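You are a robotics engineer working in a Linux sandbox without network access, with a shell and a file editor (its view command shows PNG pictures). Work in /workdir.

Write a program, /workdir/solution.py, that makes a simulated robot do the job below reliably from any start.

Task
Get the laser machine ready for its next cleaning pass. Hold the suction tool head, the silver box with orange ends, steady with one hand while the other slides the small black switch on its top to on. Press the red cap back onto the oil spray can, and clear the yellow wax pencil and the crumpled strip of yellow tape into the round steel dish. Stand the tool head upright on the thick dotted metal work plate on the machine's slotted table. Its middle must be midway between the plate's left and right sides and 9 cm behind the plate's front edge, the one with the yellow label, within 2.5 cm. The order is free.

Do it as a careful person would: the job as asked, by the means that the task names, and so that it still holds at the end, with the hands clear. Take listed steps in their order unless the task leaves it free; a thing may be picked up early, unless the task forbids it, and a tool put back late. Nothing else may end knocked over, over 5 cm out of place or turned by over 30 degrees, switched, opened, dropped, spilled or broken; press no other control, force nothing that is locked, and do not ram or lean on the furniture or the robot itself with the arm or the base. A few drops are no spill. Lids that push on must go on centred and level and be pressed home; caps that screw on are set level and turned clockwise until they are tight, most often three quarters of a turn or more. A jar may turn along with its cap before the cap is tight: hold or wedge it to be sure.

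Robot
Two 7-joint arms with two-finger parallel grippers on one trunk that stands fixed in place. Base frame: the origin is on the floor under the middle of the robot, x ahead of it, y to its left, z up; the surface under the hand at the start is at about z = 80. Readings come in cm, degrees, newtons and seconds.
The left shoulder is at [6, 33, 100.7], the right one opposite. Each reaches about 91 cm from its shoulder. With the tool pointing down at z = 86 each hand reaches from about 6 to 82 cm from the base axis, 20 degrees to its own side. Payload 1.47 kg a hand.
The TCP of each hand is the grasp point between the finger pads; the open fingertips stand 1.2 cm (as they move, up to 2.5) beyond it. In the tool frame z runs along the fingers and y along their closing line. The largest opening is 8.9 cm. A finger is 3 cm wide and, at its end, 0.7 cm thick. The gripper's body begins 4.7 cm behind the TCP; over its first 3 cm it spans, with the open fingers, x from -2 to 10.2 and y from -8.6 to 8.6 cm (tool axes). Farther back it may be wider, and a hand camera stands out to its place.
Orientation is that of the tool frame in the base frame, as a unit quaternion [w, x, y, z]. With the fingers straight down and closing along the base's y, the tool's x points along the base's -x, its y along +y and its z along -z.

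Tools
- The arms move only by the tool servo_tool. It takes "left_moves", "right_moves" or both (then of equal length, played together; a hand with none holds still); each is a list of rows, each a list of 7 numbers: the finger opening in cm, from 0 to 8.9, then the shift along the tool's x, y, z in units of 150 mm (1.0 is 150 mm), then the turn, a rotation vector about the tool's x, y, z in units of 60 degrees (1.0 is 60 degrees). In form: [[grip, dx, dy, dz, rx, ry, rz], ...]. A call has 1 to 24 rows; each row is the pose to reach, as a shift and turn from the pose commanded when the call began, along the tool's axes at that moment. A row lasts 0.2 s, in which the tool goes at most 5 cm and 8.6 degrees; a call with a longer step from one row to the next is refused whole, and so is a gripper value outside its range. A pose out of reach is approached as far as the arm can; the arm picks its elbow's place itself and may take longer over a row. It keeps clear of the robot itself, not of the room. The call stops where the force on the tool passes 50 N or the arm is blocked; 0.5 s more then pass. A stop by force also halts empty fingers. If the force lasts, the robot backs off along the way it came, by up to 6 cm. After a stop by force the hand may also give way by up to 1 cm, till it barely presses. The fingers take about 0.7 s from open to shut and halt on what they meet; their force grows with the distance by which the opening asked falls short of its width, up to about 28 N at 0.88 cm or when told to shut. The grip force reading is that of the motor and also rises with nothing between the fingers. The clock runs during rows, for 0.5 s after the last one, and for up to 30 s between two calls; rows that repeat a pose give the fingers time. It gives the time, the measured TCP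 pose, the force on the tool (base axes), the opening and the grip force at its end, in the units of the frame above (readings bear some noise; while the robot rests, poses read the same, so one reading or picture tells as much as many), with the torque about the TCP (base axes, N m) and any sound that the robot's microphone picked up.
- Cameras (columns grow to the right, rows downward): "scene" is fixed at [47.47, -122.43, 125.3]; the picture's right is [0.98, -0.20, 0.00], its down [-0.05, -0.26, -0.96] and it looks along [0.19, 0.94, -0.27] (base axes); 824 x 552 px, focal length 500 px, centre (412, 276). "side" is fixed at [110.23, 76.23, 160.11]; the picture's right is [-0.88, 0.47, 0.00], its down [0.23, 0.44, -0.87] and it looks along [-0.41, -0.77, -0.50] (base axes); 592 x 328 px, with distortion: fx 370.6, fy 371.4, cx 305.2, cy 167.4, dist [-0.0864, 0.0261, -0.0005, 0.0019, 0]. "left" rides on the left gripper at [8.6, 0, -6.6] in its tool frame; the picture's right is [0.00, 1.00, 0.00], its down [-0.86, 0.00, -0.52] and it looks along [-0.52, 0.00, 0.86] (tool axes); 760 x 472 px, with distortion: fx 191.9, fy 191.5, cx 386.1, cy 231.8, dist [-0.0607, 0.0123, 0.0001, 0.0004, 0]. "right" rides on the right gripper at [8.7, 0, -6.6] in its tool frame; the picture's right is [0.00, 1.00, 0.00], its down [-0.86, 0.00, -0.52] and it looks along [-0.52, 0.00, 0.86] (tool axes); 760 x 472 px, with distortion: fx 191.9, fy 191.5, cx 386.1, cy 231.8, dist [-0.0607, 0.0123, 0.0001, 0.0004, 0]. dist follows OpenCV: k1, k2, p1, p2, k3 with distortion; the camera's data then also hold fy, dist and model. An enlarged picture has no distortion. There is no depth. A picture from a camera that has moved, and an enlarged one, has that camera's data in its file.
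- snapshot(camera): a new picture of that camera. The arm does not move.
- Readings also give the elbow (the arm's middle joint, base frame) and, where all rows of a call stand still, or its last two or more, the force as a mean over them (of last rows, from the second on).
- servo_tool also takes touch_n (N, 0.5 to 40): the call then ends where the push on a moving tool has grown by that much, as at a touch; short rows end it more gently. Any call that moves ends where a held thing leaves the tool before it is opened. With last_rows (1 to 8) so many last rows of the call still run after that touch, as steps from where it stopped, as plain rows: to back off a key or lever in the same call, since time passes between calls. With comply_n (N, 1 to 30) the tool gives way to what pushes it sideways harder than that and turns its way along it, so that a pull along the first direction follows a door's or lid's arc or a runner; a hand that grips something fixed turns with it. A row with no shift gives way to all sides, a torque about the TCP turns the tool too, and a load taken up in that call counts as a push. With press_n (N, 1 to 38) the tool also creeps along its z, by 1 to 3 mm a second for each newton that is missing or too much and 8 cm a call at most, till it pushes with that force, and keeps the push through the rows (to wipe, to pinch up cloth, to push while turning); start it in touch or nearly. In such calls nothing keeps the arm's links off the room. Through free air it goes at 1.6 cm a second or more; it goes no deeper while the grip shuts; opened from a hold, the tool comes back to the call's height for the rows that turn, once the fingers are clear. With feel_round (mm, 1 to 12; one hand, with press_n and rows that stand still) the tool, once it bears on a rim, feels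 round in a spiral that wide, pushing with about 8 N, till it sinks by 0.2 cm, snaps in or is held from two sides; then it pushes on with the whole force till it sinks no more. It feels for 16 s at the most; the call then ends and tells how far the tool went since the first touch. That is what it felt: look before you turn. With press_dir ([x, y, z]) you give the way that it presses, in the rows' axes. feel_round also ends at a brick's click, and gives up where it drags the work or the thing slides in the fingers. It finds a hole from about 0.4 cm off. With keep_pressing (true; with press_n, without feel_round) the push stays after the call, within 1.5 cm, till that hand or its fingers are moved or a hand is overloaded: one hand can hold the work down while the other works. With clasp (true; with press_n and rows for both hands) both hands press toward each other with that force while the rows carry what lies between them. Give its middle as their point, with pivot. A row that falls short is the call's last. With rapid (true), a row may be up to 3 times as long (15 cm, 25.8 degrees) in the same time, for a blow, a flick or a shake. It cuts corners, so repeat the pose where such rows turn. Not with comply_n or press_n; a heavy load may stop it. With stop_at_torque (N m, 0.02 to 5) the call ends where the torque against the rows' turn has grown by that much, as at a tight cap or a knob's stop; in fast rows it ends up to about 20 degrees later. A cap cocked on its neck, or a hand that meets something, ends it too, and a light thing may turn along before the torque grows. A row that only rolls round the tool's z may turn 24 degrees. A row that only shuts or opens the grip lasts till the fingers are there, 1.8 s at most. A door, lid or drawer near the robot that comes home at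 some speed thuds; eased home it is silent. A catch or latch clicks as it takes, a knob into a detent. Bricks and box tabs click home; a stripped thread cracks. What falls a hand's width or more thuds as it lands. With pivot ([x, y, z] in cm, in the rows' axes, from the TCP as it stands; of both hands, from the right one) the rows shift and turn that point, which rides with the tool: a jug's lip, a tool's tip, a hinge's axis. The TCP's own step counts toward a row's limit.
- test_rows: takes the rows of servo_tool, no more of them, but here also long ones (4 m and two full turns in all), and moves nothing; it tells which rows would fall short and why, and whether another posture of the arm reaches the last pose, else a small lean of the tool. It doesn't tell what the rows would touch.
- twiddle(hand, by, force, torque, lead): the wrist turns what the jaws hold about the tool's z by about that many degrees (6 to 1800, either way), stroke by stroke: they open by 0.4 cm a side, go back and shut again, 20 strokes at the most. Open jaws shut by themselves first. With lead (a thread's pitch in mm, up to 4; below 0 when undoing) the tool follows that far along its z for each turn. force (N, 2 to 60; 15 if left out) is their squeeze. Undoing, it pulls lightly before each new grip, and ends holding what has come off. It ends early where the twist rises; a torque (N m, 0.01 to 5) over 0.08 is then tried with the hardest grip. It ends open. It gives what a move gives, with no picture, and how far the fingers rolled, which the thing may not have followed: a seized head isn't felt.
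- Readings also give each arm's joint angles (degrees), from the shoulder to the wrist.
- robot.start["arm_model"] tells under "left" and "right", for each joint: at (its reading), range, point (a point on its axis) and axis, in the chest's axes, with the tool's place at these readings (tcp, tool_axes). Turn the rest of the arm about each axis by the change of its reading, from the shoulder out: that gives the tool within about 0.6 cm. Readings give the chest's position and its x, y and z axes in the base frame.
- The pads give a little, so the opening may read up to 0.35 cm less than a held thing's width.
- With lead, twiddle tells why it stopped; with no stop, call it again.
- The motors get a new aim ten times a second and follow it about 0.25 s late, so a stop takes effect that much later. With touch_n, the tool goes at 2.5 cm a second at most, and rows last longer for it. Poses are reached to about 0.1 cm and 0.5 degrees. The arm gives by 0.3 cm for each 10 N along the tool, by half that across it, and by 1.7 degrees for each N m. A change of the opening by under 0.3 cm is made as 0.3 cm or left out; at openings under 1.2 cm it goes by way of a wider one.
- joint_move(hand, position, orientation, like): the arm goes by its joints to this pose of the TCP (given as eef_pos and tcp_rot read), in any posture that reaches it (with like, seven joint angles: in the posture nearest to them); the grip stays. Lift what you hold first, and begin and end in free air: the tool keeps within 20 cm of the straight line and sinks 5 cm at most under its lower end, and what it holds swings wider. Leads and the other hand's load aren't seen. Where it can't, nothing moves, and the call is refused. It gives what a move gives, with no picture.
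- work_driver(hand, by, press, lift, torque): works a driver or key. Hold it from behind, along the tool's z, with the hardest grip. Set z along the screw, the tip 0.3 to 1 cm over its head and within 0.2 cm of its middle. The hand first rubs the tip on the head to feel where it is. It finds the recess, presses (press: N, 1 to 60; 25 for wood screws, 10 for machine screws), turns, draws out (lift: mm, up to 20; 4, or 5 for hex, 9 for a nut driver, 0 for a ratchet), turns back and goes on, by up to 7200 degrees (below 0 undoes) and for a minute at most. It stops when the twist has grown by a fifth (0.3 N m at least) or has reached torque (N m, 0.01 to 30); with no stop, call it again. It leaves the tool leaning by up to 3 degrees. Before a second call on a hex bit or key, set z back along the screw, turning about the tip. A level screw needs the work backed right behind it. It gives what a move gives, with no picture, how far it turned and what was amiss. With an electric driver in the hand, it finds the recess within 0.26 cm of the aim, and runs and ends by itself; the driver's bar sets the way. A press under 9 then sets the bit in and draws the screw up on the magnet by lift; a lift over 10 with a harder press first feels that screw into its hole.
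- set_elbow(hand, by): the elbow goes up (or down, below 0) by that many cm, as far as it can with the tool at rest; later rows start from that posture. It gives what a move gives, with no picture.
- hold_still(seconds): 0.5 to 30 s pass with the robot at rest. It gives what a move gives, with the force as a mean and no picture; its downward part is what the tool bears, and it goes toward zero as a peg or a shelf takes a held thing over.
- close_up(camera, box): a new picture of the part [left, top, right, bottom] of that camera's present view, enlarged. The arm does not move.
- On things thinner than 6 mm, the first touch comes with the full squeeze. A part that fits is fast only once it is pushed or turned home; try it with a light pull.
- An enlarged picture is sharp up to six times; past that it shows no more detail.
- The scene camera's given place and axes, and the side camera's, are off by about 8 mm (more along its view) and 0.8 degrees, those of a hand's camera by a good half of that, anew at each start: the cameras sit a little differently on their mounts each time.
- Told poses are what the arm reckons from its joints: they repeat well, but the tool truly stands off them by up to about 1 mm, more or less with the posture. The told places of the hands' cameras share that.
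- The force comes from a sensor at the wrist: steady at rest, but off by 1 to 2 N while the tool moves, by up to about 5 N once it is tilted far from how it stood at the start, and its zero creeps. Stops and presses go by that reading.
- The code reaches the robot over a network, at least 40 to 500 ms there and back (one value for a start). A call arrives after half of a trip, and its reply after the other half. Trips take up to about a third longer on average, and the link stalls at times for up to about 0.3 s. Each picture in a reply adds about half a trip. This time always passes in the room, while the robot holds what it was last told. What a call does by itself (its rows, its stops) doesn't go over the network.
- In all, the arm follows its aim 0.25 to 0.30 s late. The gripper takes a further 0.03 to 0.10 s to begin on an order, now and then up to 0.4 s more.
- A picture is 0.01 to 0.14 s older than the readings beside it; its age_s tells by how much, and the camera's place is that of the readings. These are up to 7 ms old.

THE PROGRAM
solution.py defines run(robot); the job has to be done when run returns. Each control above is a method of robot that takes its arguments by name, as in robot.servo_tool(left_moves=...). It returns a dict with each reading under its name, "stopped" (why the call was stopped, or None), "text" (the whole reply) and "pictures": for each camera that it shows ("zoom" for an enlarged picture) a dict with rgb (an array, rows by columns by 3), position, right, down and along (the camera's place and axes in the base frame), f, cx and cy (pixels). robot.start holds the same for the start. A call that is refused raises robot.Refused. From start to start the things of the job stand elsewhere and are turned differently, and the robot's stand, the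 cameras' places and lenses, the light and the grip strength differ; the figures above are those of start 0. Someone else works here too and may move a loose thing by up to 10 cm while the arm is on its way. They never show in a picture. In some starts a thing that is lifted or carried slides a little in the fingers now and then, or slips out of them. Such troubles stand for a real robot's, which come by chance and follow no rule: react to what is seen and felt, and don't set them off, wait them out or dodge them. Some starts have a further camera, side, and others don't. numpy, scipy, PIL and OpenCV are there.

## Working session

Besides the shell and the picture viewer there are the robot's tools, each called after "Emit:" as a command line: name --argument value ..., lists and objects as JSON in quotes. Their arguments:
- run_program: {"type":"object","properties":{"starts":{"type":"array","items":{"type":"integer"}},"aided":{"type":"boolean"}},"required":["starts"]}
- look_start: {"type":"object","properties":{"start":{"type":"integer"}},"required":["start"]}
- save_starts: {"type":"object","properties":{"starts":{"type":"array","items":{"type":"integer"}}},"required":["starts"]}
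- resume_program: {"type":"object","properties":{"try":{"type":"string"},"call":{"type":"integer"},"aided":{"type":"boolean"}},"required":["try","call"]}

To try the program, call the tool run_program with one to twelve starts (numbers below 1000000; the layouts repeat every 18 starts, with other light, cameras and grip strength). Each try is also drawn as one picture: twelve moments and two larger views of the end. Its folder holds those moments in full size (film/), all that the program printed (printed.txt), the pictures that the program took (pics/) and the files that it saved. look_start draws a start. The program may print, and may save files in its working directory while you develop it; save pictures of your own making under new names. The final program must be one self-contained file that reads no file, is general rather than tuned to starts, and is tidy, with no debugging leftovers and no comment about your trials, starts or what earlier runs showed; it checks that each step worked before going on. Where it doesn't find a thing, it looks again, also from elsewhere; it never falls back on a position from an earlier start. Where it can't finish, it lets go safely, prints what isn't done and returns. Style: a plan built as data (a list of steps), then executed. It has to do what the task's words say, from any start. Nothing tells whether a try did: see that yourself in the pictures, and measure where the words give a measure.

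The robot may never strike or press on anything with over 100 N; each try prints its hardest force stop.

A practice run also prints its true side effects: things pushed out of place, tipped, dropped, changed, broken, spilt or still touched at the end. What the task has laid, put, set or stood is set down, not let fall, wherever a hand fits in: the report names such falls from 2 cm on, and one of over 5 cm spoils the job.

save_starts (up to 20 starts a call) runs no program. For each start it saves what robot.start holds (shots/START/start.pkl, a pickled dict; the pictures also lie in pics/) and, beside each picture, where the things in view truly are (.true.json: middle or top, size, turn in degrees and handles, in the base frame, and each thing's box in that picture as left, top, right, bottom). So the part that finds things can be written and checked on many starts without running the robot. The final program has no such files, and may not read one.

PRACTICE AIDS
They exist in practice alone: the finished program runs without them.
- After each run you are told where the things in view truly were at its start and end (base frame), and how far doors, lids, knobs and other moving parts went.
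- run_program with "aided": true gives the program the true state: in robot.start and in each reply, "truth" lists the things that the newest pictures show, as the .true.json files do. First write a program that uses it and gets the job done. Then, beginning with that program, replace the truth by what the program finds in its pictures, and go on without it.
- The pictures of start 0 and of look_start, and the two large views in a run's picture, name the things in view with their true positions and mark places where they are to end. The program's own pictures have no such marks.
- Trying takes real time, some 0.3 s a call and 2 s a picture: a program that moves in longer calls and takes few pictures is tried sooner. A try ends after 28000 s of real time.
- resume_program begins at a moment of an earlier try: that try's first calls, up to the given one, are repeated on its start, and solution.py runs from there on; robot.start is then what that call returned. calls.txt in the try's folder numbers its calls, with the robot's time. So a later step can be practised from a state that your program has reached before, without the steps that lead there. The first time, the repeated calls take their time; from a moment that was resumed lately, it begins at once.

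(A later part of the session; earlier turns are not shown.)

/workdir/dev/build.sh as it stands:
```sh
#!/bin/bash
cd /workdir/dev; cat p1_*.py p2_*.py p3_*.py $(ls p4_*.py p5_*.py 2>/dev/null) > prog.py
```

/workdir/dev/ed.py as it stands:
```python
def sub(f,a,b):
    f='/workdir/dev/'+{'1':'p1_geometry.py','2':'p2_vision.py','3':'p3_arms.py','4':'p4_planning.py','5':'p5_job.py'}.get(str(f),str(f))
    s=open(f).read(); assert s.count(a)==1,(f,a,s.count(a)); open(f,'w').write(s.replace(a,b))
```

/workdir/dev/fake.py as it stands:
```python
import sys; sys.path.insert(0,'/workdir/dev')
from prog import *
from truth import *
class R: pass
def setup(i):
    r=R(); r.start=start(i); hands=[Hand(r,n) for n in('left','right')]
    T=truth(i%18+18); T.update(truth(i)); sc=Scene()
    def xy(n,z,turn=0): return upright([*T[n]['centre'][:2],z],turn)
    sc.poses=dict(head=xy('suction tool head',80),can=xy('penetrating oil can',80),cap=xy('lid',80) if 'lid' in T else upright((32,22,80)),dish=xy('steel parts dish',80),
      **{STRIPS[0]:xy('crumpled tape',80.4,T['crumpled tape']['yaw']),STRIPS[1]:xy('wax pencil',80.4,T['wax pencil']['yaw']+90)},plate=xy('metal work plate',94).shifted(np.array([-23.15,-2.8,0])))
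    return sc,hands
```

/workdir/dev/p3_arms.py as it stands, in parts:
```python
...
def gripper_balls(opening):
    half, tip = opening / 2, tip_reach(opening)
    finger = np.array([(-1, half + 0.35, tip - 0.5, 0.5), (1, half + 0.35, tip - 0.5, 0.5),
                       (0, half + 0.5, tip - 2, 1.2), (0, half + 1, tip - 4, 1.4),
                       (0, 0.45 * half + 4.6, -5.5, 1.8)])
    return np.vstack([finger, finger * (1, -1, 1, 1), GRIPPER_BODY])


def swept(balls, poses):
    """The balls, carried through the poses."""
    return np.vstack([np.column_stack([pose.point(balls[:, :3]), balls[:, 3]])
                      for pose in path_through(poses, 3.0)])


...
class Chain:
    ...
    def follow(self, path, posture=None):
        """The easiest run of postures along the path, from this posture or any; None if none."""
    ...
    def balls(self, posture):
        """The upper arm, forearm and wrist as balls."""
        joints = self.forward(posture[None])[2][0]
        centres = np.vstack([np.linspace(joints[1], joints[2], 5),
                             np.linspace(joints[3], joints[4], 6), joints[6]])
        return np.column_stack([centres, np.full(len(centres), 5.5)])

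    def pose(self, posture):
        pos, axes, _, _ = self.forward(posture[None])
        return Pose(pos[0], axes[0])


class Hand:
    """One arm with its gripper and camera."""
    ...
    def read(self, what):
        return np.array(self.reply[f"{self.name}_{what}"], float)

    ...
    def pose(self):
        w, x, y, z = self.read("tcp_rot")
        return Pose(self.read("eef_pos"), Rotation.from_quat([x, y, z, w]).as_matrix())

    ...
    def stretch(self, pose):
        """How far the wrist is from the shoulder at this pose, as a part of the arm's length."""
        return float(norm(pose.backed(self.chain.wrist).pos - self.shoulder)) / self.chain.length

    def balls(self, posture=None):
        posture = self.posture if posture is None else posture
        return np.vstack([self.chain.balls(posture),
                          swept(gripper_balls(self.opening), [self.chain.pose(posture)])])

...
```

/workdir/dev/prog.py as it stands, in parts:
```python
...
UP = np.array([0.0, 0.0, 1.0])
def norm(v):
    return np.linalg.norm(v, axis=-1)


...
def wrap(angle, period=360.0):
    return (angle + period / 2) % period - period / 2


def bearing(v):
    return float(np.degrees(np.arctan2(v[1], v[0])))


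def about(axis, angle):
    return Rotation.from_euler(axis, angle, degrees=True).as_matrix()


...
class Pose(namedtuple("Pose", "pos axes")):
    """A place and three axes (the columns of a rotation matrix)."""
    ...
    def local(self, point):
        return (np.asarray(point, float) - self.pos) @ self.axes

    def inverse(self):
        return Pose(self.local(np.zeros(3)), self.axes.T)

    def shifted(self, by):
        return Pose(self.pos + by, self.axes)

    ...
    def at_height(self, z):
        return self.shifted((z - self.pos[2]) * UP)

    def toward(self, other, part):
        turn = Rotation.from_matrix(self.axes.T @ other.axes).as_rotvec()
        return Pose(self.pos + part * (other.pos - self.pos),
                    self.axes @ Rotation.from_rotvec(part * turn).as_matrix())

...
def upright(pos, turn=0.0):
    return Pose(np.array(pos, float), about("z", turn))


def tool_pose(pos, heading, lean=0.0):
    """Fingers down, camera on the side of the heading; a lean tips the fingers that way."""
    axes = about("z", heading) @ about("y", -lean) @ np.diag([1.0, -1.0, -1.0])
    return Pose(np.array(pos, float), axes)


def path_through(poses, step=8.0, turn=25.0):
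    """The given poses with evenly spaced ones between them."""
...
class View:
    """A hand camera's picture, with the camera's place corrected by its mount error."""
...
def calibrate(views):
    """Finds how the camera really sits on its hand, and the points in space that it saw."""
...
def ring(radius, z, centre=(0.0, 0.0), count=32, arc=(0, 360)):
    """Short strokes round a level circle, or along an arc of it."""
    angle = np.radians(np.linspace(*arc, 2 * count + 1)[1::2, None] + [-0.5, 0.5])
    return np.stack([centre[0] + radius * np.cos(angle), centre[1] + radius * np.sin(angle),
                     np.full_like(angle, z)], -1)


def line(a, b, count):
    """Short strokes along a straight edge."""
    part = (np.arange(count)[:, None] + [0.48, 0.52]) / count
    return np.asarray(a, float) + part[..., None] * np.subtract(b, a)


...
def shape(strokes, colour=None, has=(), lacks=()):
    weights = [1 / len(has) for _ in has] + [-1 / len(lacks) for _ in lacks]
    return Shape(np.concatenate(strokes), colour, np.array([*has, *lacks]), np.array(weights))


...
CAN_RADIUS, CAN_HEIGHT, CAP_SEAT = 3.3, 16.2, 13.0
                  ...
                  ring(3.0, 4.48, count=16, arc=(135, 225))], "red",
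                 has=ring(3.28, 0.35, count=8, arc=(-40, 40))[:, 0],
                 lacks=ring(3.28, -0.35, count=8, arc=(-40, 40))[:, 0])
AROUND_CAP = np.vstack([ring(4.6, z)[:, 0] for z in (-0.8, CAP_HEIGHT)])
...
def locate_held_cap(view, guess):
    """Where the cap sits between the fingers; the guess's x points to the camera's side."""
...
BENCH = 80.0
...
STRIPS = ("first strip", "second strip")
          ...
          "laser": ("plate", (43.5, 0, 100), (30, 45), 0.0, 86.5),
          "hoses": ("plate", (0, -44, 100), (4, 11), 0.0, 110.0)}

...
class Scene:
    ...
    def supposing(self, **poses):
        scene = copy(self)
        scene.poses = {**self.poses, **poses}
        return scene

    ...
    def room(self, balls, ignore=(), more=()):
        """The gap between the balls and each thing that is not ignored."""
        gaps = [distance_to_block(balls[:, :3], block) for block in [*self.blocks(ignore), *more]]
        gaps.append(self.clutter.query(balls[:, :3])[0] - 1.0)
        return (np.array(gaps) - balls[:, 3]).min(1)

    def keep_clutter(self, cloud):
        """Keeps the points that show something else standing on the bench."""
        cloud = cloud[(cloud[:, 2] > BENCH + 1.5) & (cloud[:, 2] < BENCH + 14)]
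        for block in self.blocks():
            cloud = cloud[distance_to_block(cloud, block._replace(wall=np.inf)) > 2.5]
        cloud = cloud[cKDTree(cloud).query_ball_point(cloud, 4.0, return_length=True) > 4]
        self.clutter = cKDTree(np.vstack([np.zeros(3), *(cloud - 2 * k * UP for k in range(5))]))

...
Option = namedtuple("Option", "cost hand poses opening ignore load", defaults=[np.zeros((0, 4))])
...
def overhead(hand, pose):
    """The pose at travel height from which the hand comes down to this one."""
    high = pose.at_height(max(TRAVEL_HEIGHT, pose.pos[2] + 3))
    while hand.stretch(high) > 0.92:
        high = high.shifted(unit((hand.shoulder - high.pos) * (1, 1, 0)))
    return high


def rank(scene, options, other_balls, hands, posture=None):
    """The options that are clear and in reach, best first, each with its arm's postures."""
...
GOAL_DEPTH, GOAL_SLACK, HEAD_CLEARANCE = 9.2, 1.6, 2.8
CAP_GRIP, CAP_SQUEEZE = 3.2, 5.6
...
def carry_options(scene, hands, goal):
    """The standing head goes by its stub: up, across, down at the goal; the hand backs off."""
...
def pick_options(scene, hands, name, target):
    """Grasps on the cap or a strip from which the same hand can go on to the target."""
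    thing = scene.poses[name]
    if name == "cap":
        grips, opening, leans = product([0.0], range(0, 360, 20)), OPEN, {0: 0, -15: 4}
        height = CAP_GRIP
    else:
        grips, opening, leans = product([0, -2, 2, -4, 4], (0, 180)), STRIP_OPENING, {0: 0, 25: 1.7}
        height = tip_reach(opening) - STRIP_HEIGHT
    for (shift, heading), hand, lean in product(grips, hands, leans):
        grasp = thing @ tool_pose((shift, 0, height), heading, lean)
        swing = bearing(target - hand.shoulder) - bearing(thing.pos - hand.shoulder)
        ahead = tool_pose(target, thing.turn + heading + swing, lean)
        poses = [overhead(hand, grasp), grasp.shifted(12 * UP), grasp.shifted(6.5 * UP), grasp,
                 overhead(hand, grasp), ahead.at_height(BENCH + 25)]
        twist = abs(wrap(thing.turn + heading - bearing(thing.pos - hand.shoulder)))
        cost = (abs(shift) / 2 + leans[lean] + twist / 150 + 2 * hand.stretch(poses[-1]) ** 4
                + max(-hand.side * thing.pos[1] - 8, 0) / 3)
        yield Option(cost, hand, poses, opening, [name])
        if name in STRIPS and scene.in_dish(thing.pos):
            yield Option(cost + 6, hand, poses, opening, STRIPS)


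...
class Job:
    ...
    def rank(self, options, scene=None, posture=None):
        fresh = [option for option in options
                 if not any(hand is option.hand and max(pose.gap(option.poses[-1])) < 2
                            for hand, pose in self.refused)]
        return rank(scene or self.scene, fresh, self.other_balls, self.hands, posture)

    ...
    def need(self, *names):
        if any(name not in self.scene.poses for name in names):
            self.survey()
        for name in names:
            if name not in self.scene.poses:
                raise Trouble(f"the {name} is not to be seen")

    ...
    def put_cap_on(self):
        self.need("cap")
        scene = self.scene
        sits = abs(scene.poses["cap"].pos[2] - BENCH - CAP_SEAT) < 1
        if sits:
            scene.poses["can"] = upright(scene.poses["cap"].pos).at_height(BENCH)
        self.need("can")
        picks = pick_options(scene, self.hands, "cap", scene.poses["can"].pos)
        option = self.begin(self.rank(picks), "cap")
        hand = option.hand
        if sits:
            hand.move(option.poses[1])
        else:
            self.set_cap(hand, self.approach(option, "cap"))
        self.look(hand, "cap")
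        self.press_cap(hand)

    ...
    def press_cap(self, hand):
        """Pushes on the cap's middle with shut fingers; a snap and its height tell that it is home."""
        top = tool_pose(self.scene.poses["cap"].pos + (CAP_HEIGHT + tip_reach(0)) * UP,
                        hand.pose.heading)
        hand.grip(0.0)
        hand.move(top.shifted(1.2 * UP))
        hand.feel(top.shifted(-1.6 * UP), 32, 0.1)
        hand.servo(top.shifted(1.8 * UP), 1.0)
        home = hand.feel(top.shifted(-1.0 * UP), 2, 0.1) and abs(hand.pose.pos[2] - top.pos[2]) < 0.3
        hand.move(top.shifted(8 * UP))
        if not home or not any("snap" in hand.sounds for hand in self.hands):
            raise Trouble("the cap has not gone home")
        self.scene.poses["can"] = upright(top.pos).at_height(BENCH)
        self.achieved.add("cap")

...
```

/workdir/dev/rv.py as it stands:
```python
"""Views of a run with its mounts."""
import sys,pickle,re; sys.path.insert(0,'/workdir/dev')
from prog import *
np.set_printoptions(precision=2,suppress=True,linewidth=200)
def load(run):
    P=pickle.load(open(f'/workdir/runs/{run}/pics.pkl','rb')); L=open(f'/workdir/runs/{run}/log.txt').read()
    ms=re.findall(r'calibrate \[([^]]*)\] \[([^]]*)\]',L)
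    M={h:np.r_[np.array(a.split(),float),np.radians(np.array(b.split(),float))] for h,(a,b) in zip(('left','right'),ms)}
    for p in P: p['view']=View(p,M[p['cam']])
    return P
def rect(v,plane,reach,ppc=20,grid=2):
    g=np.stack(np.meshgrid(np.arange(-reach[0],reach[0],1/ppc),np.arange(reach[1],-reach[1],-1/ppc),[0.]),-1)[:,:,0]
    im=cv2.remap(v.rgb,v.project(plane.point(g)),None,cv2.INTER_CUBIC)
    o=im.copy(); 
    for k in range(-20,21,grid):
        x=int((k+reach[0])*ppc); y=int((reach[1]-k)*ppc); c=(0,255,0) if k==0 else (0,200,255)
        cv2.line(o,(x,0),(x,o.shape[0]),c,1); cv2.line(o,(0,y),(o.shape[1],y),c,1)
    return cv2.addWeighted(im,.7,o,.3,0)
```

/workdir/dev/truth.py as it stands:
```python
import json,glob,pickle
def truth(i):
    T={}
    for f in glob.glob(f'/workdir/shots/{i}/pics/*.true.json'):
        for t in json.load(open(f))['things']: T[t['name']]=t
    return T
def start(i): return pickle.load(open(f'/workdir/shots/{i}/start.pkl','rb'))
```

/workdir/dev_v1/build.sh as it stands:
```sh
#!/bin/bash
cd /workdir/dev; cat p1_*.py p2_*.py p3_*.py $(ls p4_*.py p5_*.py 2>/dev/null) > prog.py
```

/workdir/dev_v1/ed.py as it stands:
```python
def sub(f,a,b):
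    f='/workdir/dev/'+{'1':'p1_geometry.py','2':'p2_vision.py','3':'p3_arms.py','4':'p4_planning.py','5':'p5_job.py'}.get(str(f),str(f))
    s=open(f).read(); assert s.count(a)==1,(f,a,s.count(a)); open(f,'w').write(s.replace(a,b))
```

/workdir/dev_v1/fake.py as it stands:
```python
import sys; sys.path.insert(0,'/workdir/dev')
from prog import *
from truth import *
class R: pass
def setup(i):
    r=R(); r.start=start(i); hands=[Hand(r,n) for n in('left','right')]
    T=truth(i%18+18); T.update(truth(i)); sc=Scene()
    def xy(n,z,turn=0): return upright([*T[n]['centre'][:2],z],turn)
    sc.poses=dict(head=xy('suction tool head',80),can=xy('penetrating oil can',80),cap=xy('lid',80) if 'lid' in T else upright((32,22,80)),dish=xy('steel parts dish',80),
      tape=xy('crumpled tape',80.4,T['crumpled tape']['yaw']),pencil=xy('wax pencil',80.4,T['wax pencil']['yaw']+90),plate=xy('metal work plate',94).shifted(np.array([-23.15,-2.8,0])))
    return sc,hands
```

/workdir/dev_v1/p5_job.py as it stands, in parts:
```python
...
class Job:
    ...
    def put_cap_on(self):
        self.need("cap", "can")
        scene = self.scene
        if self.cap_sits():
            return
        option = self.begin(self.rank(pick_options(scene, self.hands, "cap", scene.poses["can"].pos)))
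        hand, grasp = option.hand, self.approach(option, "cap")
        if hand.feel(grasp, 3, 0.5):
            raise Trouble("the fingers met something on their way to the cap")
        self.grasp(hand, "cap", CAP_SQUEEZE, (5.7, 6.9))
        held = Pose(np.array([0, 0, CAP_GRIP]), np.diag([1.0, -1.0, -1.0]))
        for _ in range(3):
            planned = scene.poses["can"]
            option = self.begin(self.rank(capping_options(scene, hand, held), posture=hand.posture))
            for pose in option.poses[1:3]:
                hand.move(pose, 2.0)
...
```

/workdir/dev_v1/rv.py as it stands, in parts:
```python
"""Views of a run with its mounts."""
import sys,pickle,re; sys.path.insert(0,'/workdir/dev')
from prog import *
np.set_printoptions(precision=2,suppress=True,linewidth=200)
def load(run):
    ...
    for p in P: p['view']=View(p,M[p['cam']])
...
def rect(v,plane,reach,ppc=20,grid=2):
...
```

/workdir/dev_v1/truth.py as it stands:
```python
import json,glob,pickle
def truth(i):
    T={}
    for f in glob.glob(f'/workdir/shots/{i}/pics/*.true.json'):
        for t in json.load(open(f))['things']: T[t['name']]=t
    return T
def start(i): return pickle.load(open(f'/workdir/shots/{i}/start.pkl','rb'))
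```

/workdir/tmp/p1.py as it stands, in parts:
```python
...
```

View /workdir/tmp/a.png

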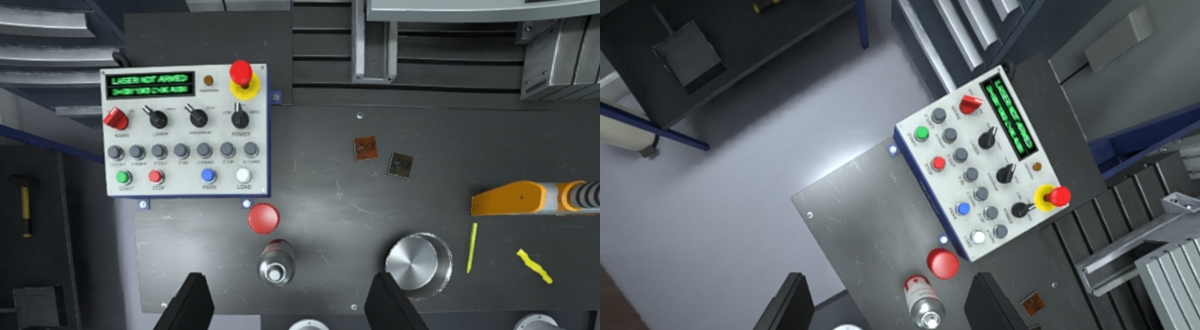

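```bash
cd /workdir && cat > tmp/p7.py <<'EOF'
"""Cap anywhere on the bench of a real survey: which leans give a way?"""
import sys; sys.path.insert(0,'dev')
from rv import *
import fake, prog
run=sys.argv[1]; i=int(run.split('start')[1])
P=load(run)[:10]; clouds=[calibrate([p['view'] for p in P[k:k+5]])[1] for k in (0,5)]
sc,H=fake.setup(i%18); sc.keep_clutter(np.vstack(clouds))
far=lambda h: H[h is H[0]].balls(H[h is H[0]].rest)
can=sc.poses['can'].pos; print(can, sc.poses['cap'].pos)
s0=sc.supposing(); del s0.poses['cap']
def opts(scene,leans,opening):
    thing=scene.poses['cap']
    for heading,hand,lean in product(range(0,360,20),H,leans):
        grasp = thing @ tool_pose((0, 0, CAP_GRIP), heading, lean)
        swing = bearing(can - hand.shoulder) - bearing(thing.pos - hand.shoulder)
        ahead = tool_pose(can, heading + swing, lean)
        yield Option(0,hand,[overhead(hand, grasp), grasp.shifted(12 * UP), grasp.shifted(6.5 * UP), grasp, overhead(hand, grasp), ahead.at_height(BENCH + 25)],opening,['cap'])
for dx in np.arange(12,-13,-3):
    row=''
    for dy in np.arange(12,-19,-3):
        p=upright(can+(dx,dy,0))
        if s0.room(np.array([[*p.pos[:2],82.3,3.3]])).min()<0: row+='   #'; continue
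        s=sc.supposing(cap=p); c='.'
        for ch,leans,op in (('0',[0],8.9),('m',[-15],8.9),('a',[25],8.9),('b',[45],8.9),('c',[60],8.9)):
            if rank(s,opts(s,leans,op),far,H): c=ch; break
        row+='   '+c
    print(f'{can[0]+dx:4.0f}',row,flush=True)
EOF
(OMP_NUM_THREADS=1 python tmp/p7.py 027_start10 > tmp/o1.txt & OMP_NUM_THREADS=1 python tmp/p7.py 027_start0 > tmp/o2.txt; wait); cat tmp/o1.txt tmp/o2.txt
```

```text
[31.8 40.9 80. ] [27.  28.9 80. ]
  44    0   0   0   0   0   0   0   0   0   0   0
  41    0   0   0   0   0   0   0   0   0   0   0
  38    0   0   m   c   #   c   m   0   0   0   0
  35    0   0   c   #   #   #   c   0   0   0   0
  32    0   0   #   #   #   #   #   0   0   0   0
  29    0   0   c   #   #   #   c   0   0   0   0
  26    0   0   m   c   #   c   a   0   0   0   0
  23    0   0   0   m   0   b   m   m   m   0   0
  20    0   0   0   m   m   a   a   a   a   m   m
[48.9 21.1 80. ] [32.  14.2 80. ]
  61    #   #   #   0   0   0   0   0   0   0   0
  58    #   #   #   0   0   0   0   0   0   0   0
  55    #   #   .   .   #   c   m   0   0   0   0
  52    .   0   .   #   #   #   c   0   0   0   0
  49    0   0   #   #   #   #   #   0   0   0   0
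  46    0   0   c   #   #   #   c   0   0   0   0
  43    0   0   m   c   #   c   m   0   0   0   0
  40    0   0   0   0   0   0   0   0   0   0   0
  37    0   0   0   0   0   0   0   0   0   0   0
```

```bash
cd /workdir && cat > tmp/p8.py <<'EOF'
import sys; sys.path.insert(0,'dev')
from rv import *
import fake
ims=[]
for run in sys.argv[1:]:
    i=int(run.split('start')[1])
    P=load(run)[:10]; clouds=[calibrate([p['view'] for p in P[k:k+5]])[1] for k in (0,5)]
    sc,H=fake.setup(i%18); sc.keep_clutter(np.vstack(clouds)); pts=sc.clutter.data[1:]; pts=pts[:len(pts)//5]
    loc=sc.poses['plate'].local(pts)
    sel=loc[(loc[:,1]>50)&(loc[:,1]<105)&(loc[:,0]>-40)&(loc[:,0]<0)]
    print(run,len(pts),len(sel),np.percentile(sel,[2,10,50,90,98],axis=0).round(1).tolist() if len(sel) else None)
    v=P[4]['view']; ims.append(rect(v,sc.poses['plate']@upright((-20,75,-6)),(20,24),ppc=8,grid=4))
cv2.imwrite('tmp/a.png',np.hstack(ims)[...,::-1])
EOF
python tmp/p8.py 027_start10 027_start0 025_start3 025_start14
```

```text
027_start10 124 107 [[-24.2, 59.0, -7.5], [-21.1, 60.7, -7.2], [-12.2, 74.6, -6.8], [-9.0, 86.5, -6.4], [-7.8, 87.5, -5.2]]
027_start0 171 152 [[-27.5, 59.7, -7.3], [-20.7, 63.1, -6.9], [-11.6, 73.5, -6.6], [-9.3, 83.0, -5.8], [-8.8, 88.5, -4.4]]
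025_start3 111 111 [[-28.0, 59.2, -7.2], [-25.2, 60.5, -7.0], [-15.8, 71.0, -6.8], [-9.4, 84.7, -5.9], [-7.7, 86.8, -4.8]]
025_start14 28 18 [[-12.2, 60.4, -7.5], [-11.8, 69.1, -7.3], [-10.3, 75.3, -6.6], [-9.1, 78.1, -6.5], [-8.8, 79.7, -6.1]]
```

View /workdir/tmp/a.png

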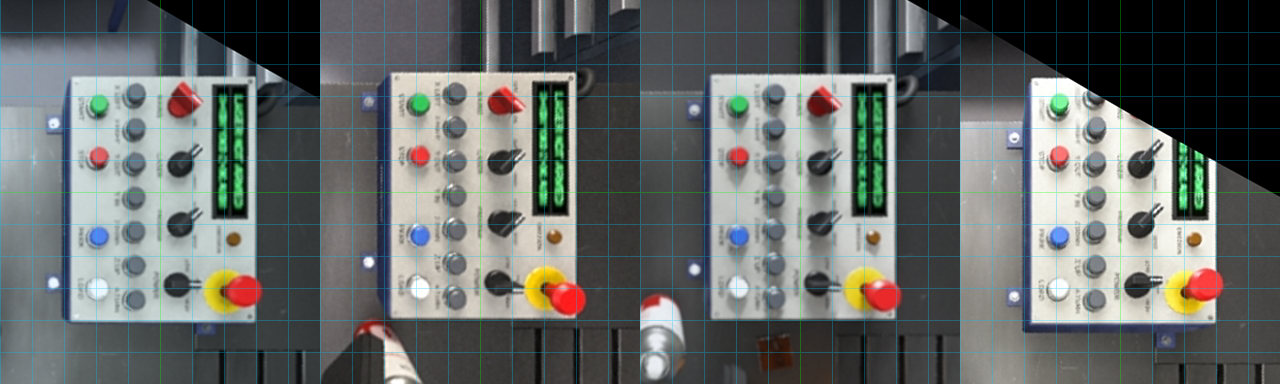

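```bash
cd /workdir && python - <<'EOF'
import sys; sys.path.insert(0,'dev')
from ed import sub
sub(4,'''          "hoses": ("plate", (0, -44, 100), (4, 11), 0.0, 110.0)}''','''          "hoses": ("plate", (0, -44, 100), (4, 11), 0.0, 110.0),
          "panel": ("plate", (-19.5, 74.2, -4.5), (11.7, 15.4), 0.0, 10.0),
          "emergency stop": ("plate", (-11.5, 62.8, 0.5), (0, 0), 3.0, 10.0)}''')
sub(4,"OPEN, {0: 0, -15: 4}","OPEN, {0: 0, -15: 4, 25: 8}")
sub(2,'''                 has=ring(3.28, 0.35, count=8, arc=(-40, 40))[:, 0],
                 lacks=ring(3.28, -0.35, count=8, arc=(-40, 40))[:, 0])''','''                 has=ring(3.12, 0.2, count=8, arc=(-40, 40))[:, 0],
                 lacks=ring(3.44, -0.2, count=8, arc=(-40, 40))[:, 0])''')
sub(5,'''        self.need("cap")
        scene = self.scene
        sits = abs(scene.poses["cap"].pos[2] - BENCH - CAP_SEAT) < 1
        if sits:
            scene.poses["can"] = upright(scene.poses["cap"].pos).at_height(BENCH)
        self.need("can")
''','''        self.need("cap", "can")
        scene = self.scene
        offset = scene.poses["cap"].pos - scene.poses["can"].pos - CAP_SEAT * UP
        sits = abs(offset[2]) < 1 and norm(offset) < 11
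        if sits:
            scene.poses["can"] = scene.poses["can"].shifted(offset * (1, 1, 0))
''')
sub(5,'''        self.scene.poses["can"] = upright(top.pos).at_height(BENCH)
''','')
EOF
bash dev/build.sh; python tmp/p1.py | cut -c1-170; cat > tmp/t10.py <<'EOF'
import sys,re,glob; sys.path.insert(0,'dev')
from rv import *
for run in ['014_start14','021_start18','023_start25','024_start25','024_start26','025_start13','025_start14','025_start3']:
    L=open(f'runs/{run}/log.txt').read().split('\n'); P=load(run)
    for k,l in enumerate(L):
        if 'locate_held_cap' in l:
            n=int(re.findall(r'pic(\d+)',L[k-1])[0]); v=[np.array(x.split(),float) for x in re.findall(r'\[([^]]*)\]',l)]
            turn=float(re.findall(r'\] (-?[\d.]+)',l)[0]); ax=about('z',turn); guess=Pose(v[0]-ax@v[-1],ax)
            s,c=locate_held_cap(P[n]['view'],guess); T=P[n]['truth'].get('lid')
            print(run,l.split()[2],v[-1],'->',round(s,2),guess.local(c.pos),T and (guess.local(T[0])-(0,0,2.3),T[2]))
EOF
python tmp/t10.py
```

```text
24.684912287088775 72.48267550619782
0 hold l h-48 l60 n8 push r h0 l0 n3 | carry r h0 l55 n8 | f r h-4 l0 n8 | s r h28 l0 n8 | c l h-40 l0 n8 4.4
1 hold l h-45 l75 n8 push r h0 l0 n6 | carry r h0 l55 n8 | f r h242 l0 n8 | s r h171 l0 n8 | c l h20 l0 n8 4.5
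2 hold l h-35 l60 n8 push r h0 l0 n6 | carry r h0 l55 n8 | f r h42 l0 n8 | s l h179 l0 n8 | c l h20 l0 n8 4.6
3 hold l h-24 l60 n8 push r h0 l0 n3 | carry r h0 l55 n8 | f r h-85 l25 n8 | s r h70 l0 n8 | c l h220 l0 n8 6.3
4 hold l h-49 l60 n8 push r h0 l0 n3 | carry r h0 l55 n8 | f r h70 l0 n8 | s r h183 l0 n8 | c l h-60 l0 n8 4.1
5 hold l h-52 l60 n8 push r h0 l0 n5 | carry r h0 l55 n8 | f r h33 l0 n8 | s r h-89 l25 n8 | c l h-40 l0 n8 4.5
6 hold l h-40 l75 n8 push r h0 l0 n6 | carry r h0 l55 n8 | f r h35 l0 n8 | s r h257 l0 n8 | c l h-20 l0 n8 4.3
7 hold l h-45 l75 n8 push r h0 l0 n3 | carry r h0 l55 n8 | f r h106 l25 n8 | s r h92 l0 n8 | c l h-20 l0 n8 5.2
8 hold l h-31 l75 n8 push r h0 l0 n5 | carry r h0 l65 n8 | f r h-64 l0 n8 | s l h269 l0 n8 | c l h220 l0 n8 4.3
9 hold l h-36 l60 n8 push r h0 l0 n6 | carry r h0 l65 n8 | f r h-57 l0 n8 | s r h25 l0 n8 | c l h200 l0 n8 5.9
10 hold l h-48 l60 n8 push r h0 l0 n6 | carry r h0 l55 n8 | f r h51 l0 n8 | s l h177 l0 n8 | c l h200 l0 n8 5.2
11 hold l h-41 l45 n8 push r h0 l0 n6 | carry r h0 l75 n8 | f r h14 l0 n8 | s r h-62 l0 n8 | c l h-80 l0 n8 4.2
12 hold l h-59 l60 n8 push r h0 l0 n4 | carry NONE | f r h150 l0 n8 | s r h144 l0 n8 | c l h20 l0 n8 4.7
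13 hold l h-42 l75 n8 push r h0 l0 n6 | carry r h0 l75 n8 | f r h-43 l0 n8 | s r h-48 l0 n8 | c l h0 l0 n8 3.1
14 hold l h-46 l75 n8 push r h0 l0 n4 | carry l h0 l65 n8 | f r h17 l0 n8 | s l h-85 l0 n8 | c l h220 l0 n7 5.2
15 hold l h-46 l45 n8 push r h0 l0 n6 | carry r h0 l55 n8 | f r h-74 l0 n8 | s l h20 l0 n8 | c l h80 l0 n8 6.2
16 hold l h-52 l60 n8 push r h0 l0 n3 | carry r h0 l55 n8 | f r h-83 l0 n8 | s r h-18 l0 n5 | c l h20 l0 n8 5.4
17 hold l h-54 l60 n8 push r h0 l0 n3 | carry r h0 l55 n8 | f r h250 l0 n7 | s r h-41 l0 n8 | c l h-40 l0 n8 4.5
014_start14 1.32 [-0.64  0.   -1.24] -> 1.32 [-0.64  0.   -1.24] (array([ 0.05, -0.03, -0.01]), 0)
021_start18 1.49 [-0.16 -0.   -0.12] -> 1.53 [-0.16  0.   -0.12] (array([0.02, 0.02, 0.02]), 0)
023_start25 1.50 [-0.16  0.   -0.16] -> 1.51 [-0.12  0.   -0.12] (array([ 0.07,  0.04, -0.05]), 0)
024_start25 1.43 [-0.24  0.   -0.12] -> 1.44 [-0.24  0.   -0.12] (array([-0.13,  0.  , -0.03]), 0)
024_start26 1.51 [-0.36  0.   -0.12] -> 1.52 [-0.36  0.   -0.12] (array([-0.14,  0.03, -0.05]), 1)
025_start13 1.52 [-0.2   0.   -0.12] -> 1.55 [-0.16  0.   -0.12] (array([-0.04,  0.02, -0.06]), 0)
025_start14 1.32 [-0.6  0.  -1.2] -> 1.32 [-0.6  0.  -1.2] (array([ 0.04,  0.04, -0.12]), 1)
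025_start3 1.55 [ 0.08 -0.   -0.12] -> 1.54 [ 0.08  0.   -0.12] (array([ 0.15, -0.01, -0.06]), 1)
```

```bash
cd /workdir && cat > tmp/p9.py <<'EOF'
import sys; sys.path.insert(0,'dev')
from fake import *
np.set_printoptions(precision=1,suppress=True,linewidth=200)
sc,H=setup(int(sys.argv[1])); far=lambda h: H[h is H[0]].balls(H[h is H[0]].rest)
goal=sc.poses['plate']@upright((GOAL_DEPTH,0,0)); print(goal.pos)
for label in ('with strips','without'):
    print(label,len(rank(sc,carry_options(sc,H,goal),far,H)))
    for o in carry_options(sc,H,goal):
        if o.hand is H[1] and label=='without' and abs(wrap(o.poses[3].heading))<1:
            g=np.vstack([o.load,swept(gripper_balls(o.opening),o.poses)]); room=sc.room(g,o.ignore,[h.pillar for h in H]); t=o.hand.chain.follow(path_through(o.poses,12.))
            print(round(180-o.poses[3].tilt),np.round([o.hand.stretch(p) for p in o.poses],2).tolist(),room.min().round(1),room.argmin(),t is not None and sc.room(np.vstack([o.hand.chain.balls(q) for q in t])).min().round(1))
    for n in STRIPS: sc.poses.pop(n,None)
EOF
python tmp/p9.py 12; python - <<'EOF'
import sys,re; sys.path.insert(0,'dev')
from rv import *
ims=[]
for run in ('025_start14','025_start13','025_start3'):
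    L=open(f'runs/{run}/log.txt').read().split('\n'); P=load(run)
    k=[k for k,l in enumerate(L) if 'locate_held_cap' in l][0]; n=int(re.findall(r'pic(\d+)',L[k-1])[0])
    im=P[n]['rgb']; ims.append(cv2.resize(im,(420,int(420*im.shape[0]/im.shape[1])))[:330])
h=min(len(i) for i in ims)
cv2.imwrite('tmp/a.png',np.hstack([i[:h] for i in ims])[...,::-1])
EOF
```

```text
[ 94.6 -36.   94. ]
with strips 0
without 0
65 [0.31, 0.25, 0.22, 0.24, 0.39, 0.97, 0.96, 0.84] 1.2 3 False
65 [0.33, 0.28, 0.25, 0.24, 0.39, 0.97, 0.96, 0.84] 1.2 3 False
55 [0.36, 0.31, 0.28, 0.29, 0.45, 1.02, 1.0, 0.92] 1.2 3 False
55 [0.39, 0.33, 0.3, 0.29, 0.45, 1.02, 1.0, 0.92] 1.2 3 False
75 [0.25, 0.19, 0.17, 0.21, 0.33, 0.94, 0.93, 0.79] -0.7 8 False
75 [0.27, 0.22, 0.2, 0.21, 0.33, 0.94, 0.93, 0.79] 1.2 3 False
45 [0.42, 0.37, 0.34, 0.34, 0.51, 1.07, 1.06, 1.0] 0.8 3 False
45 [0.44, 0.39, 0.36, 0.34, 0.51, 1.07, 1.06, 1.0] 0.8 3 False
30 [0.5, 0.45, 0.43, 0.43, 0.59, 1.16, 1.14, 1.13] -2.2 3 False
30 [0.53, 0.48, 0.45, 0.43, 0.59, 1.16, 1.14, 1.13] -2.2 3 False
15 [0.57, 0.52, 0.51, 0.52, 0.67, 1.25, 1.23, 1.26] -2.2 3 False
15 [0.6, 0.56, 0.53, 0.52, 0.67, 1.25, 1.23, 1.26] -2.2 3 False
```

View /workdir/tmp/a.png

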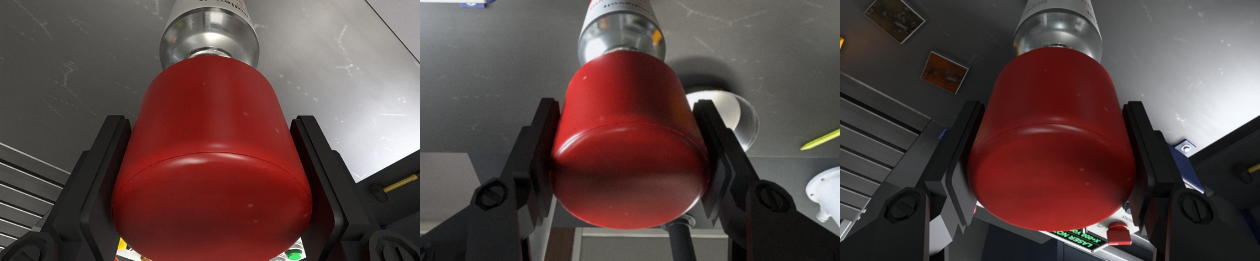

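```bash
cd /workdir && python - <<'EOF'
import sys; sys.path.insert(0,'dev')
from fake import *
np.set_printoptions(precision=2,suppress=True,linewidth=200)
for i in list(range(0,36)):
    try: r=R(); r.start=start(i)
    except Exception: continue
    h=Hand(r,'left'); v=View(r.start['pictures']['left'],np.zeros(6)); c=h.pose.inverse()@v.told
    print(i,c.pos,round(np.degrees(np.arctan2(-c.axes[0,2],c.axes[2,2]))),v.size,v.focal.round()[0],end=' | ')
    if i%3==2: print()
EOF
```

```text
0 [ 8.65 -0.01 -6.6 ] 31 [760 472] 192.0 | 1 [ 8.65 -0.01 -6.57] 31 [760 472] 192.0 | 2 [ 8.63  0.03 -6.59] 31 [760 472] 192.0 | 
3 [ 8.64  0.01 -6.58] 31 [760 472] 192.0 | 4 [ 8.63  0.   -6.6 ] 31 [760 472] 192.0 | 5 [ 8.66  0.01 -6.6 ] 31 [760 472] 192.0 | 
6 [ 8.65 -0.02 -6.61] 31 [760 472] 192.0 | 7 [ 8.67 -0.02 -6.59] 31 [760 472] 192.0 | 8 [ 8.67 -0.03 -6.6 ] 31 [760 472] 192.0 | 
9 [ 8.64  0.02 -6.61] 31 [760 472] 192.0 | 10 [ 8.66  0.02 -6.61] 31 [760 472] 192.0 | 11 [ 8.66 -0.03 -6.57] 31 [760 472] 192.0 | 
12 [ 8.63  0.01 -6.61] 31 [760 472] 192.0 | 13 [ 8.64  0.02 -6.61] 31 [760 472] 192.0 | 14 [ 8.64  0.   -6.58] 31 [760 472] 192.0 | 
15 [ 8.59 -0.02 -6.61] 31 [760 472] 192.0 | 16 [ 8.65 -0.01 -6.61] 31 [760 472] 192.0 | 17 [ 8.66 -0.01 -6.61] 31 [760 472] 192.0 | 
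18 [ 8.59  0.03 -6.59] 31 [760 472] 192.0 | 19 [ 8.66 -0.01 -6.63] 31 [760 472] 192.0 | 20 [ 8.68 -0.01 -6.61] 31 [760 472] 192.0 | 
21 [ 8.6  -0.04 -6.61] 31 [760 472] 192.0 | 22 [ 8.63  0.04 -6.58] 31 [760 472] 192.0 | 23 [ 8.65  0.02 -6.59] 31 [760 472] 192.0 | 
24 [ 8.61  0.04 -6.61] 31 [760 472] 192.0 | 25 [ 8.66  0.04 -6.57] 31 [760 472] 192.0 | 26 [ 8.61 -0.01 -6.58] 31 [760 472] 192.0 | 
27 [ 8.65  0.   -6.62] 31 [760 472] 192.0 | 28 [ 8.65 -0.   -6.59] 31 [760 472] 192.0 | 29 [ 8.67  0.01 -6.59] 31 [760 472] 192.0 | 
30 [ 8.66  0.03 -6.57] 31 [760 472] 192.0 | 31 [ 8.63  0.01 -6.59] 31 [760 472] 192.0 | 32 [ 8.67 -0.02 -6.63] 31 [760 472] 192.0 | 
33 [ 8.62 -0.   -6.58] 31 [760 472] 192.0 | 34 [ 8.63 -0.02 -6.63] 31 [760 472] 192.0 | 35 [ 8.65  0.01 -6.59] 31 [760 472] 192.0 | 
```

```bash
cd /workdir && cat > tmp/t10.py <<'EOF'
import sys,re,glob; sys.path.insert(0,'dev')
from rv import *
import prog
D=[]
for f in sorted(glob.glob('runs/0[12]*/log.txt')):
    run=f.split('/')[1]; L=open(f).read().split('\n')
    ks=[k for k,l in enumerate(L) if 'locate_held_cap' in l and 'shift' in l]
    if not ks: continue
    try: P=load(run)
    except Exception: continue
    for k in ks:
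        l=L[k]; n=int(re.findall(r'pic(\d+)',L[k-1])[0]); v=[np.array(x.split(),float) for x in re.findall(r'\[([^]]*)\]',l)]
        turn=float(re.findall(r'\] (-?[\d.]+)',l)[0]); ax=about('z',turn); guess=Pose(v[0]-ax@v[-1],ax); T=P[n]['truth'].get('lid')
        if T: D.append((run,P[n]['view'],guess,guess.local(T[0])-(0,0,2.3)))
pickle.dump(D,open('tmp/held.pkl','wb'))
EOF
python tmp/t10.py; cat > tmp/t11.py <<'EOF'
import sys; sys.path.insert(0,'dev')
from rv import *
import prog
D=pickle.load(open('tmp/held.pkl','rb'))
low=ring(3.28,0.02,count=16,arc=(-45,45)); col=dict(has=ring(3.12, 0.2, count=8, arc=(-40, 40))[:, 0],lacks=ring(3.44, -0.2, count=8, arc=(-40, 40))[:, 0])
V={'now':[low,ring(3.0,4.48,count=16,arc=(135,225))],
 'sides':[low,ring(3.05,4.45,count=12,arc=(100,145)),ring(3.05,4.45,count=12,arc=(215,260))],
 'wide':[low,ring(3.05,4.45,count=24,arc=(105,255))],
 'walls':[low,ring(3.05,4.45,count=12,arc=(120,240))]+[line((1.24,y*3.03,.3),(1.22,y*2.98,4),6) for y in(-1,1)],
 'near':[low,ring(3.05,4.45,count=16,arc=(110,250)),ring(3.17,4.3,count=10,arc=(-60,60))]}
for k,s in V.items():
    prog.HELD_CAP=shape(s,'red',**col); E=[];S=[]
    for run,v,g,t in D:
        for off in ((0,0,0),(0.5,0,-0.4),(-0.4,0,0.6)):
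            sc,c=locate_held_cap(v,g@upright(off)); E.append(g.local(c.pos)-t); S.append(sc)
    E=np.array(E)[:,(0,2)]; print(k,len(D),'mean',E.mean(0),'sd',E.std(0),'max',np.abs(E).max(0),'score',round(min(S),2),round(np.mean(S),2))
EOF
python tmp/t11.py
```

```text
now 30 mean [-0.19 -0.18] sd [0.14 0.27] max [0.71 1.27] score 1.32 1.48
sides 30 mean [-0.23 -0.24] sd [0.06 0.07] max [0.35 0.39] score 1.24 1.39
wide 30 mean [-0.17 -0.14] sd [0.06 0.08] max [0.3  0.32] score 1.24 1.38
walls 30 mean [-0.43 -0.62] sd [0.24 0.43] max [0.84 1.2 ] score 1.19 1.37
near 30 mean [-0.17 -0.14] sd [0.06 0.08] max [0.3  0.31] score 1.19 1.35
```

```bash
cd /workdir && python - <<'EOF'
import re
s=open('tmp/t11.py').read()
s=re.sub(r"V=\{.*?\}\n","V={f'{a} {r} {z}':[ring(a,0.02,count=16,arc=(-45,45)),ring(r,z,count=24,arc=(105,255))] for a,r,z in ((3.28,2.95,4.45),(3.28,2.9,4.45),(3.22,3.0,4.45),(3.22,2.95,4.4),(3.28,3.0,4.35))}\n",s,flags=re.S)
open('tmp/t11.py','w').write(s)
EOF
python tmp/t11.py
```

```text
3.28 2.95 4.45 30 mean [-0.14 -0.08] sd [0.06 0.07] max [0.28 0.24] score 1.25 1.41
3.28 2.9 4.45 30 mean [-0.13 -0.05] sd [0.06 0.07] max [0.26 0.2 ] score 1.25 1.42
3.22 3.0 4.45 30 mean [-0.08 -0.07] sd [0.06 0.08] max [0.22 0.27] score 1.25 1.39
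3.22 2.95 4.4 30 mean [-0.02  0.02] sd [0.06 0.08] max [0.15 0.16] score 1.25 1.4
3.28 3.0 4.35 30 mean [-0.09  0.02] sd [0.06 0.08] max [0.22 0.16] score 1.23 1.38
```

```bash
cd /workdir && python - <<'EOF'
import sys; sys.path.insert(0,'dev')
from ed import sub
sub(2,'''HELD_CAP = shape([ring(3.28, 0.02, count=16, arc=(-45, 45)),
                  ring(3.0, 4.48, count=16, arc=(135, 225))], "red",''','''HELD_CAP = shape([ring(3.22, 0.02, count=16, arc=(-45, 45)),
                  ring(2.95, 4.4, count=24, arc=(105, 255))], "red",''')
EOF
bash dev/build.sh
cat > dev/sol_drop.py <<'EOF'
import sys; sys.path.insert(0,'/workdir/dev')
import prog, trace_run, numpy as np
def run(robot):
    rng=np.random.default_rng(int(robot.start['pictures']['left']['rgb'].sum())+SEED)
    u=rng.uniform(); state={'done':False}
    old=getattr(prog.pick_options,'orig',prog.pick_options)
    def picks(scene,hands,name,target):
        for o in old(scene,hands,name,target):
            yield o._replace(cost=o.cost-9) if name=='cap' and o.poses[3].tilt<160 and LEAN else o
    picks.orig=old; prog.pick_options=picks
    def drop(job,hand,name,poses,n):
        if name!='head' or state['done'] or poses[-1].pos[2]<110 or poses[-1].pos[0]-hand.pose.pos[0]<3: return None
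        # x of the head's middle at which it is let go: from the present one to 6 cm past the plate's front
        state.setdefault('x',hand.pose.pos[0]+u*(job.scene.front+6-hand.pose.pos[0]))
        if poses[-1].pos[0]<state['x']: return None
        state['done']=True; print('drop at',round(state['x']-job.scene.front,1))
        return [hand.pose.toward(poses[-1],(state['x']-hand.pose.pos[0])/(poses[-1].pos[0]-hand.pose.pos[0]))]
    trace_run.run(robot,done=DONE,drop=drop)
EOF
(cat dev/sol_drop.py; echo "SEED=0; LEAN=True; DONE=('switch',)") > solution.py
```

```text
(no output)
```

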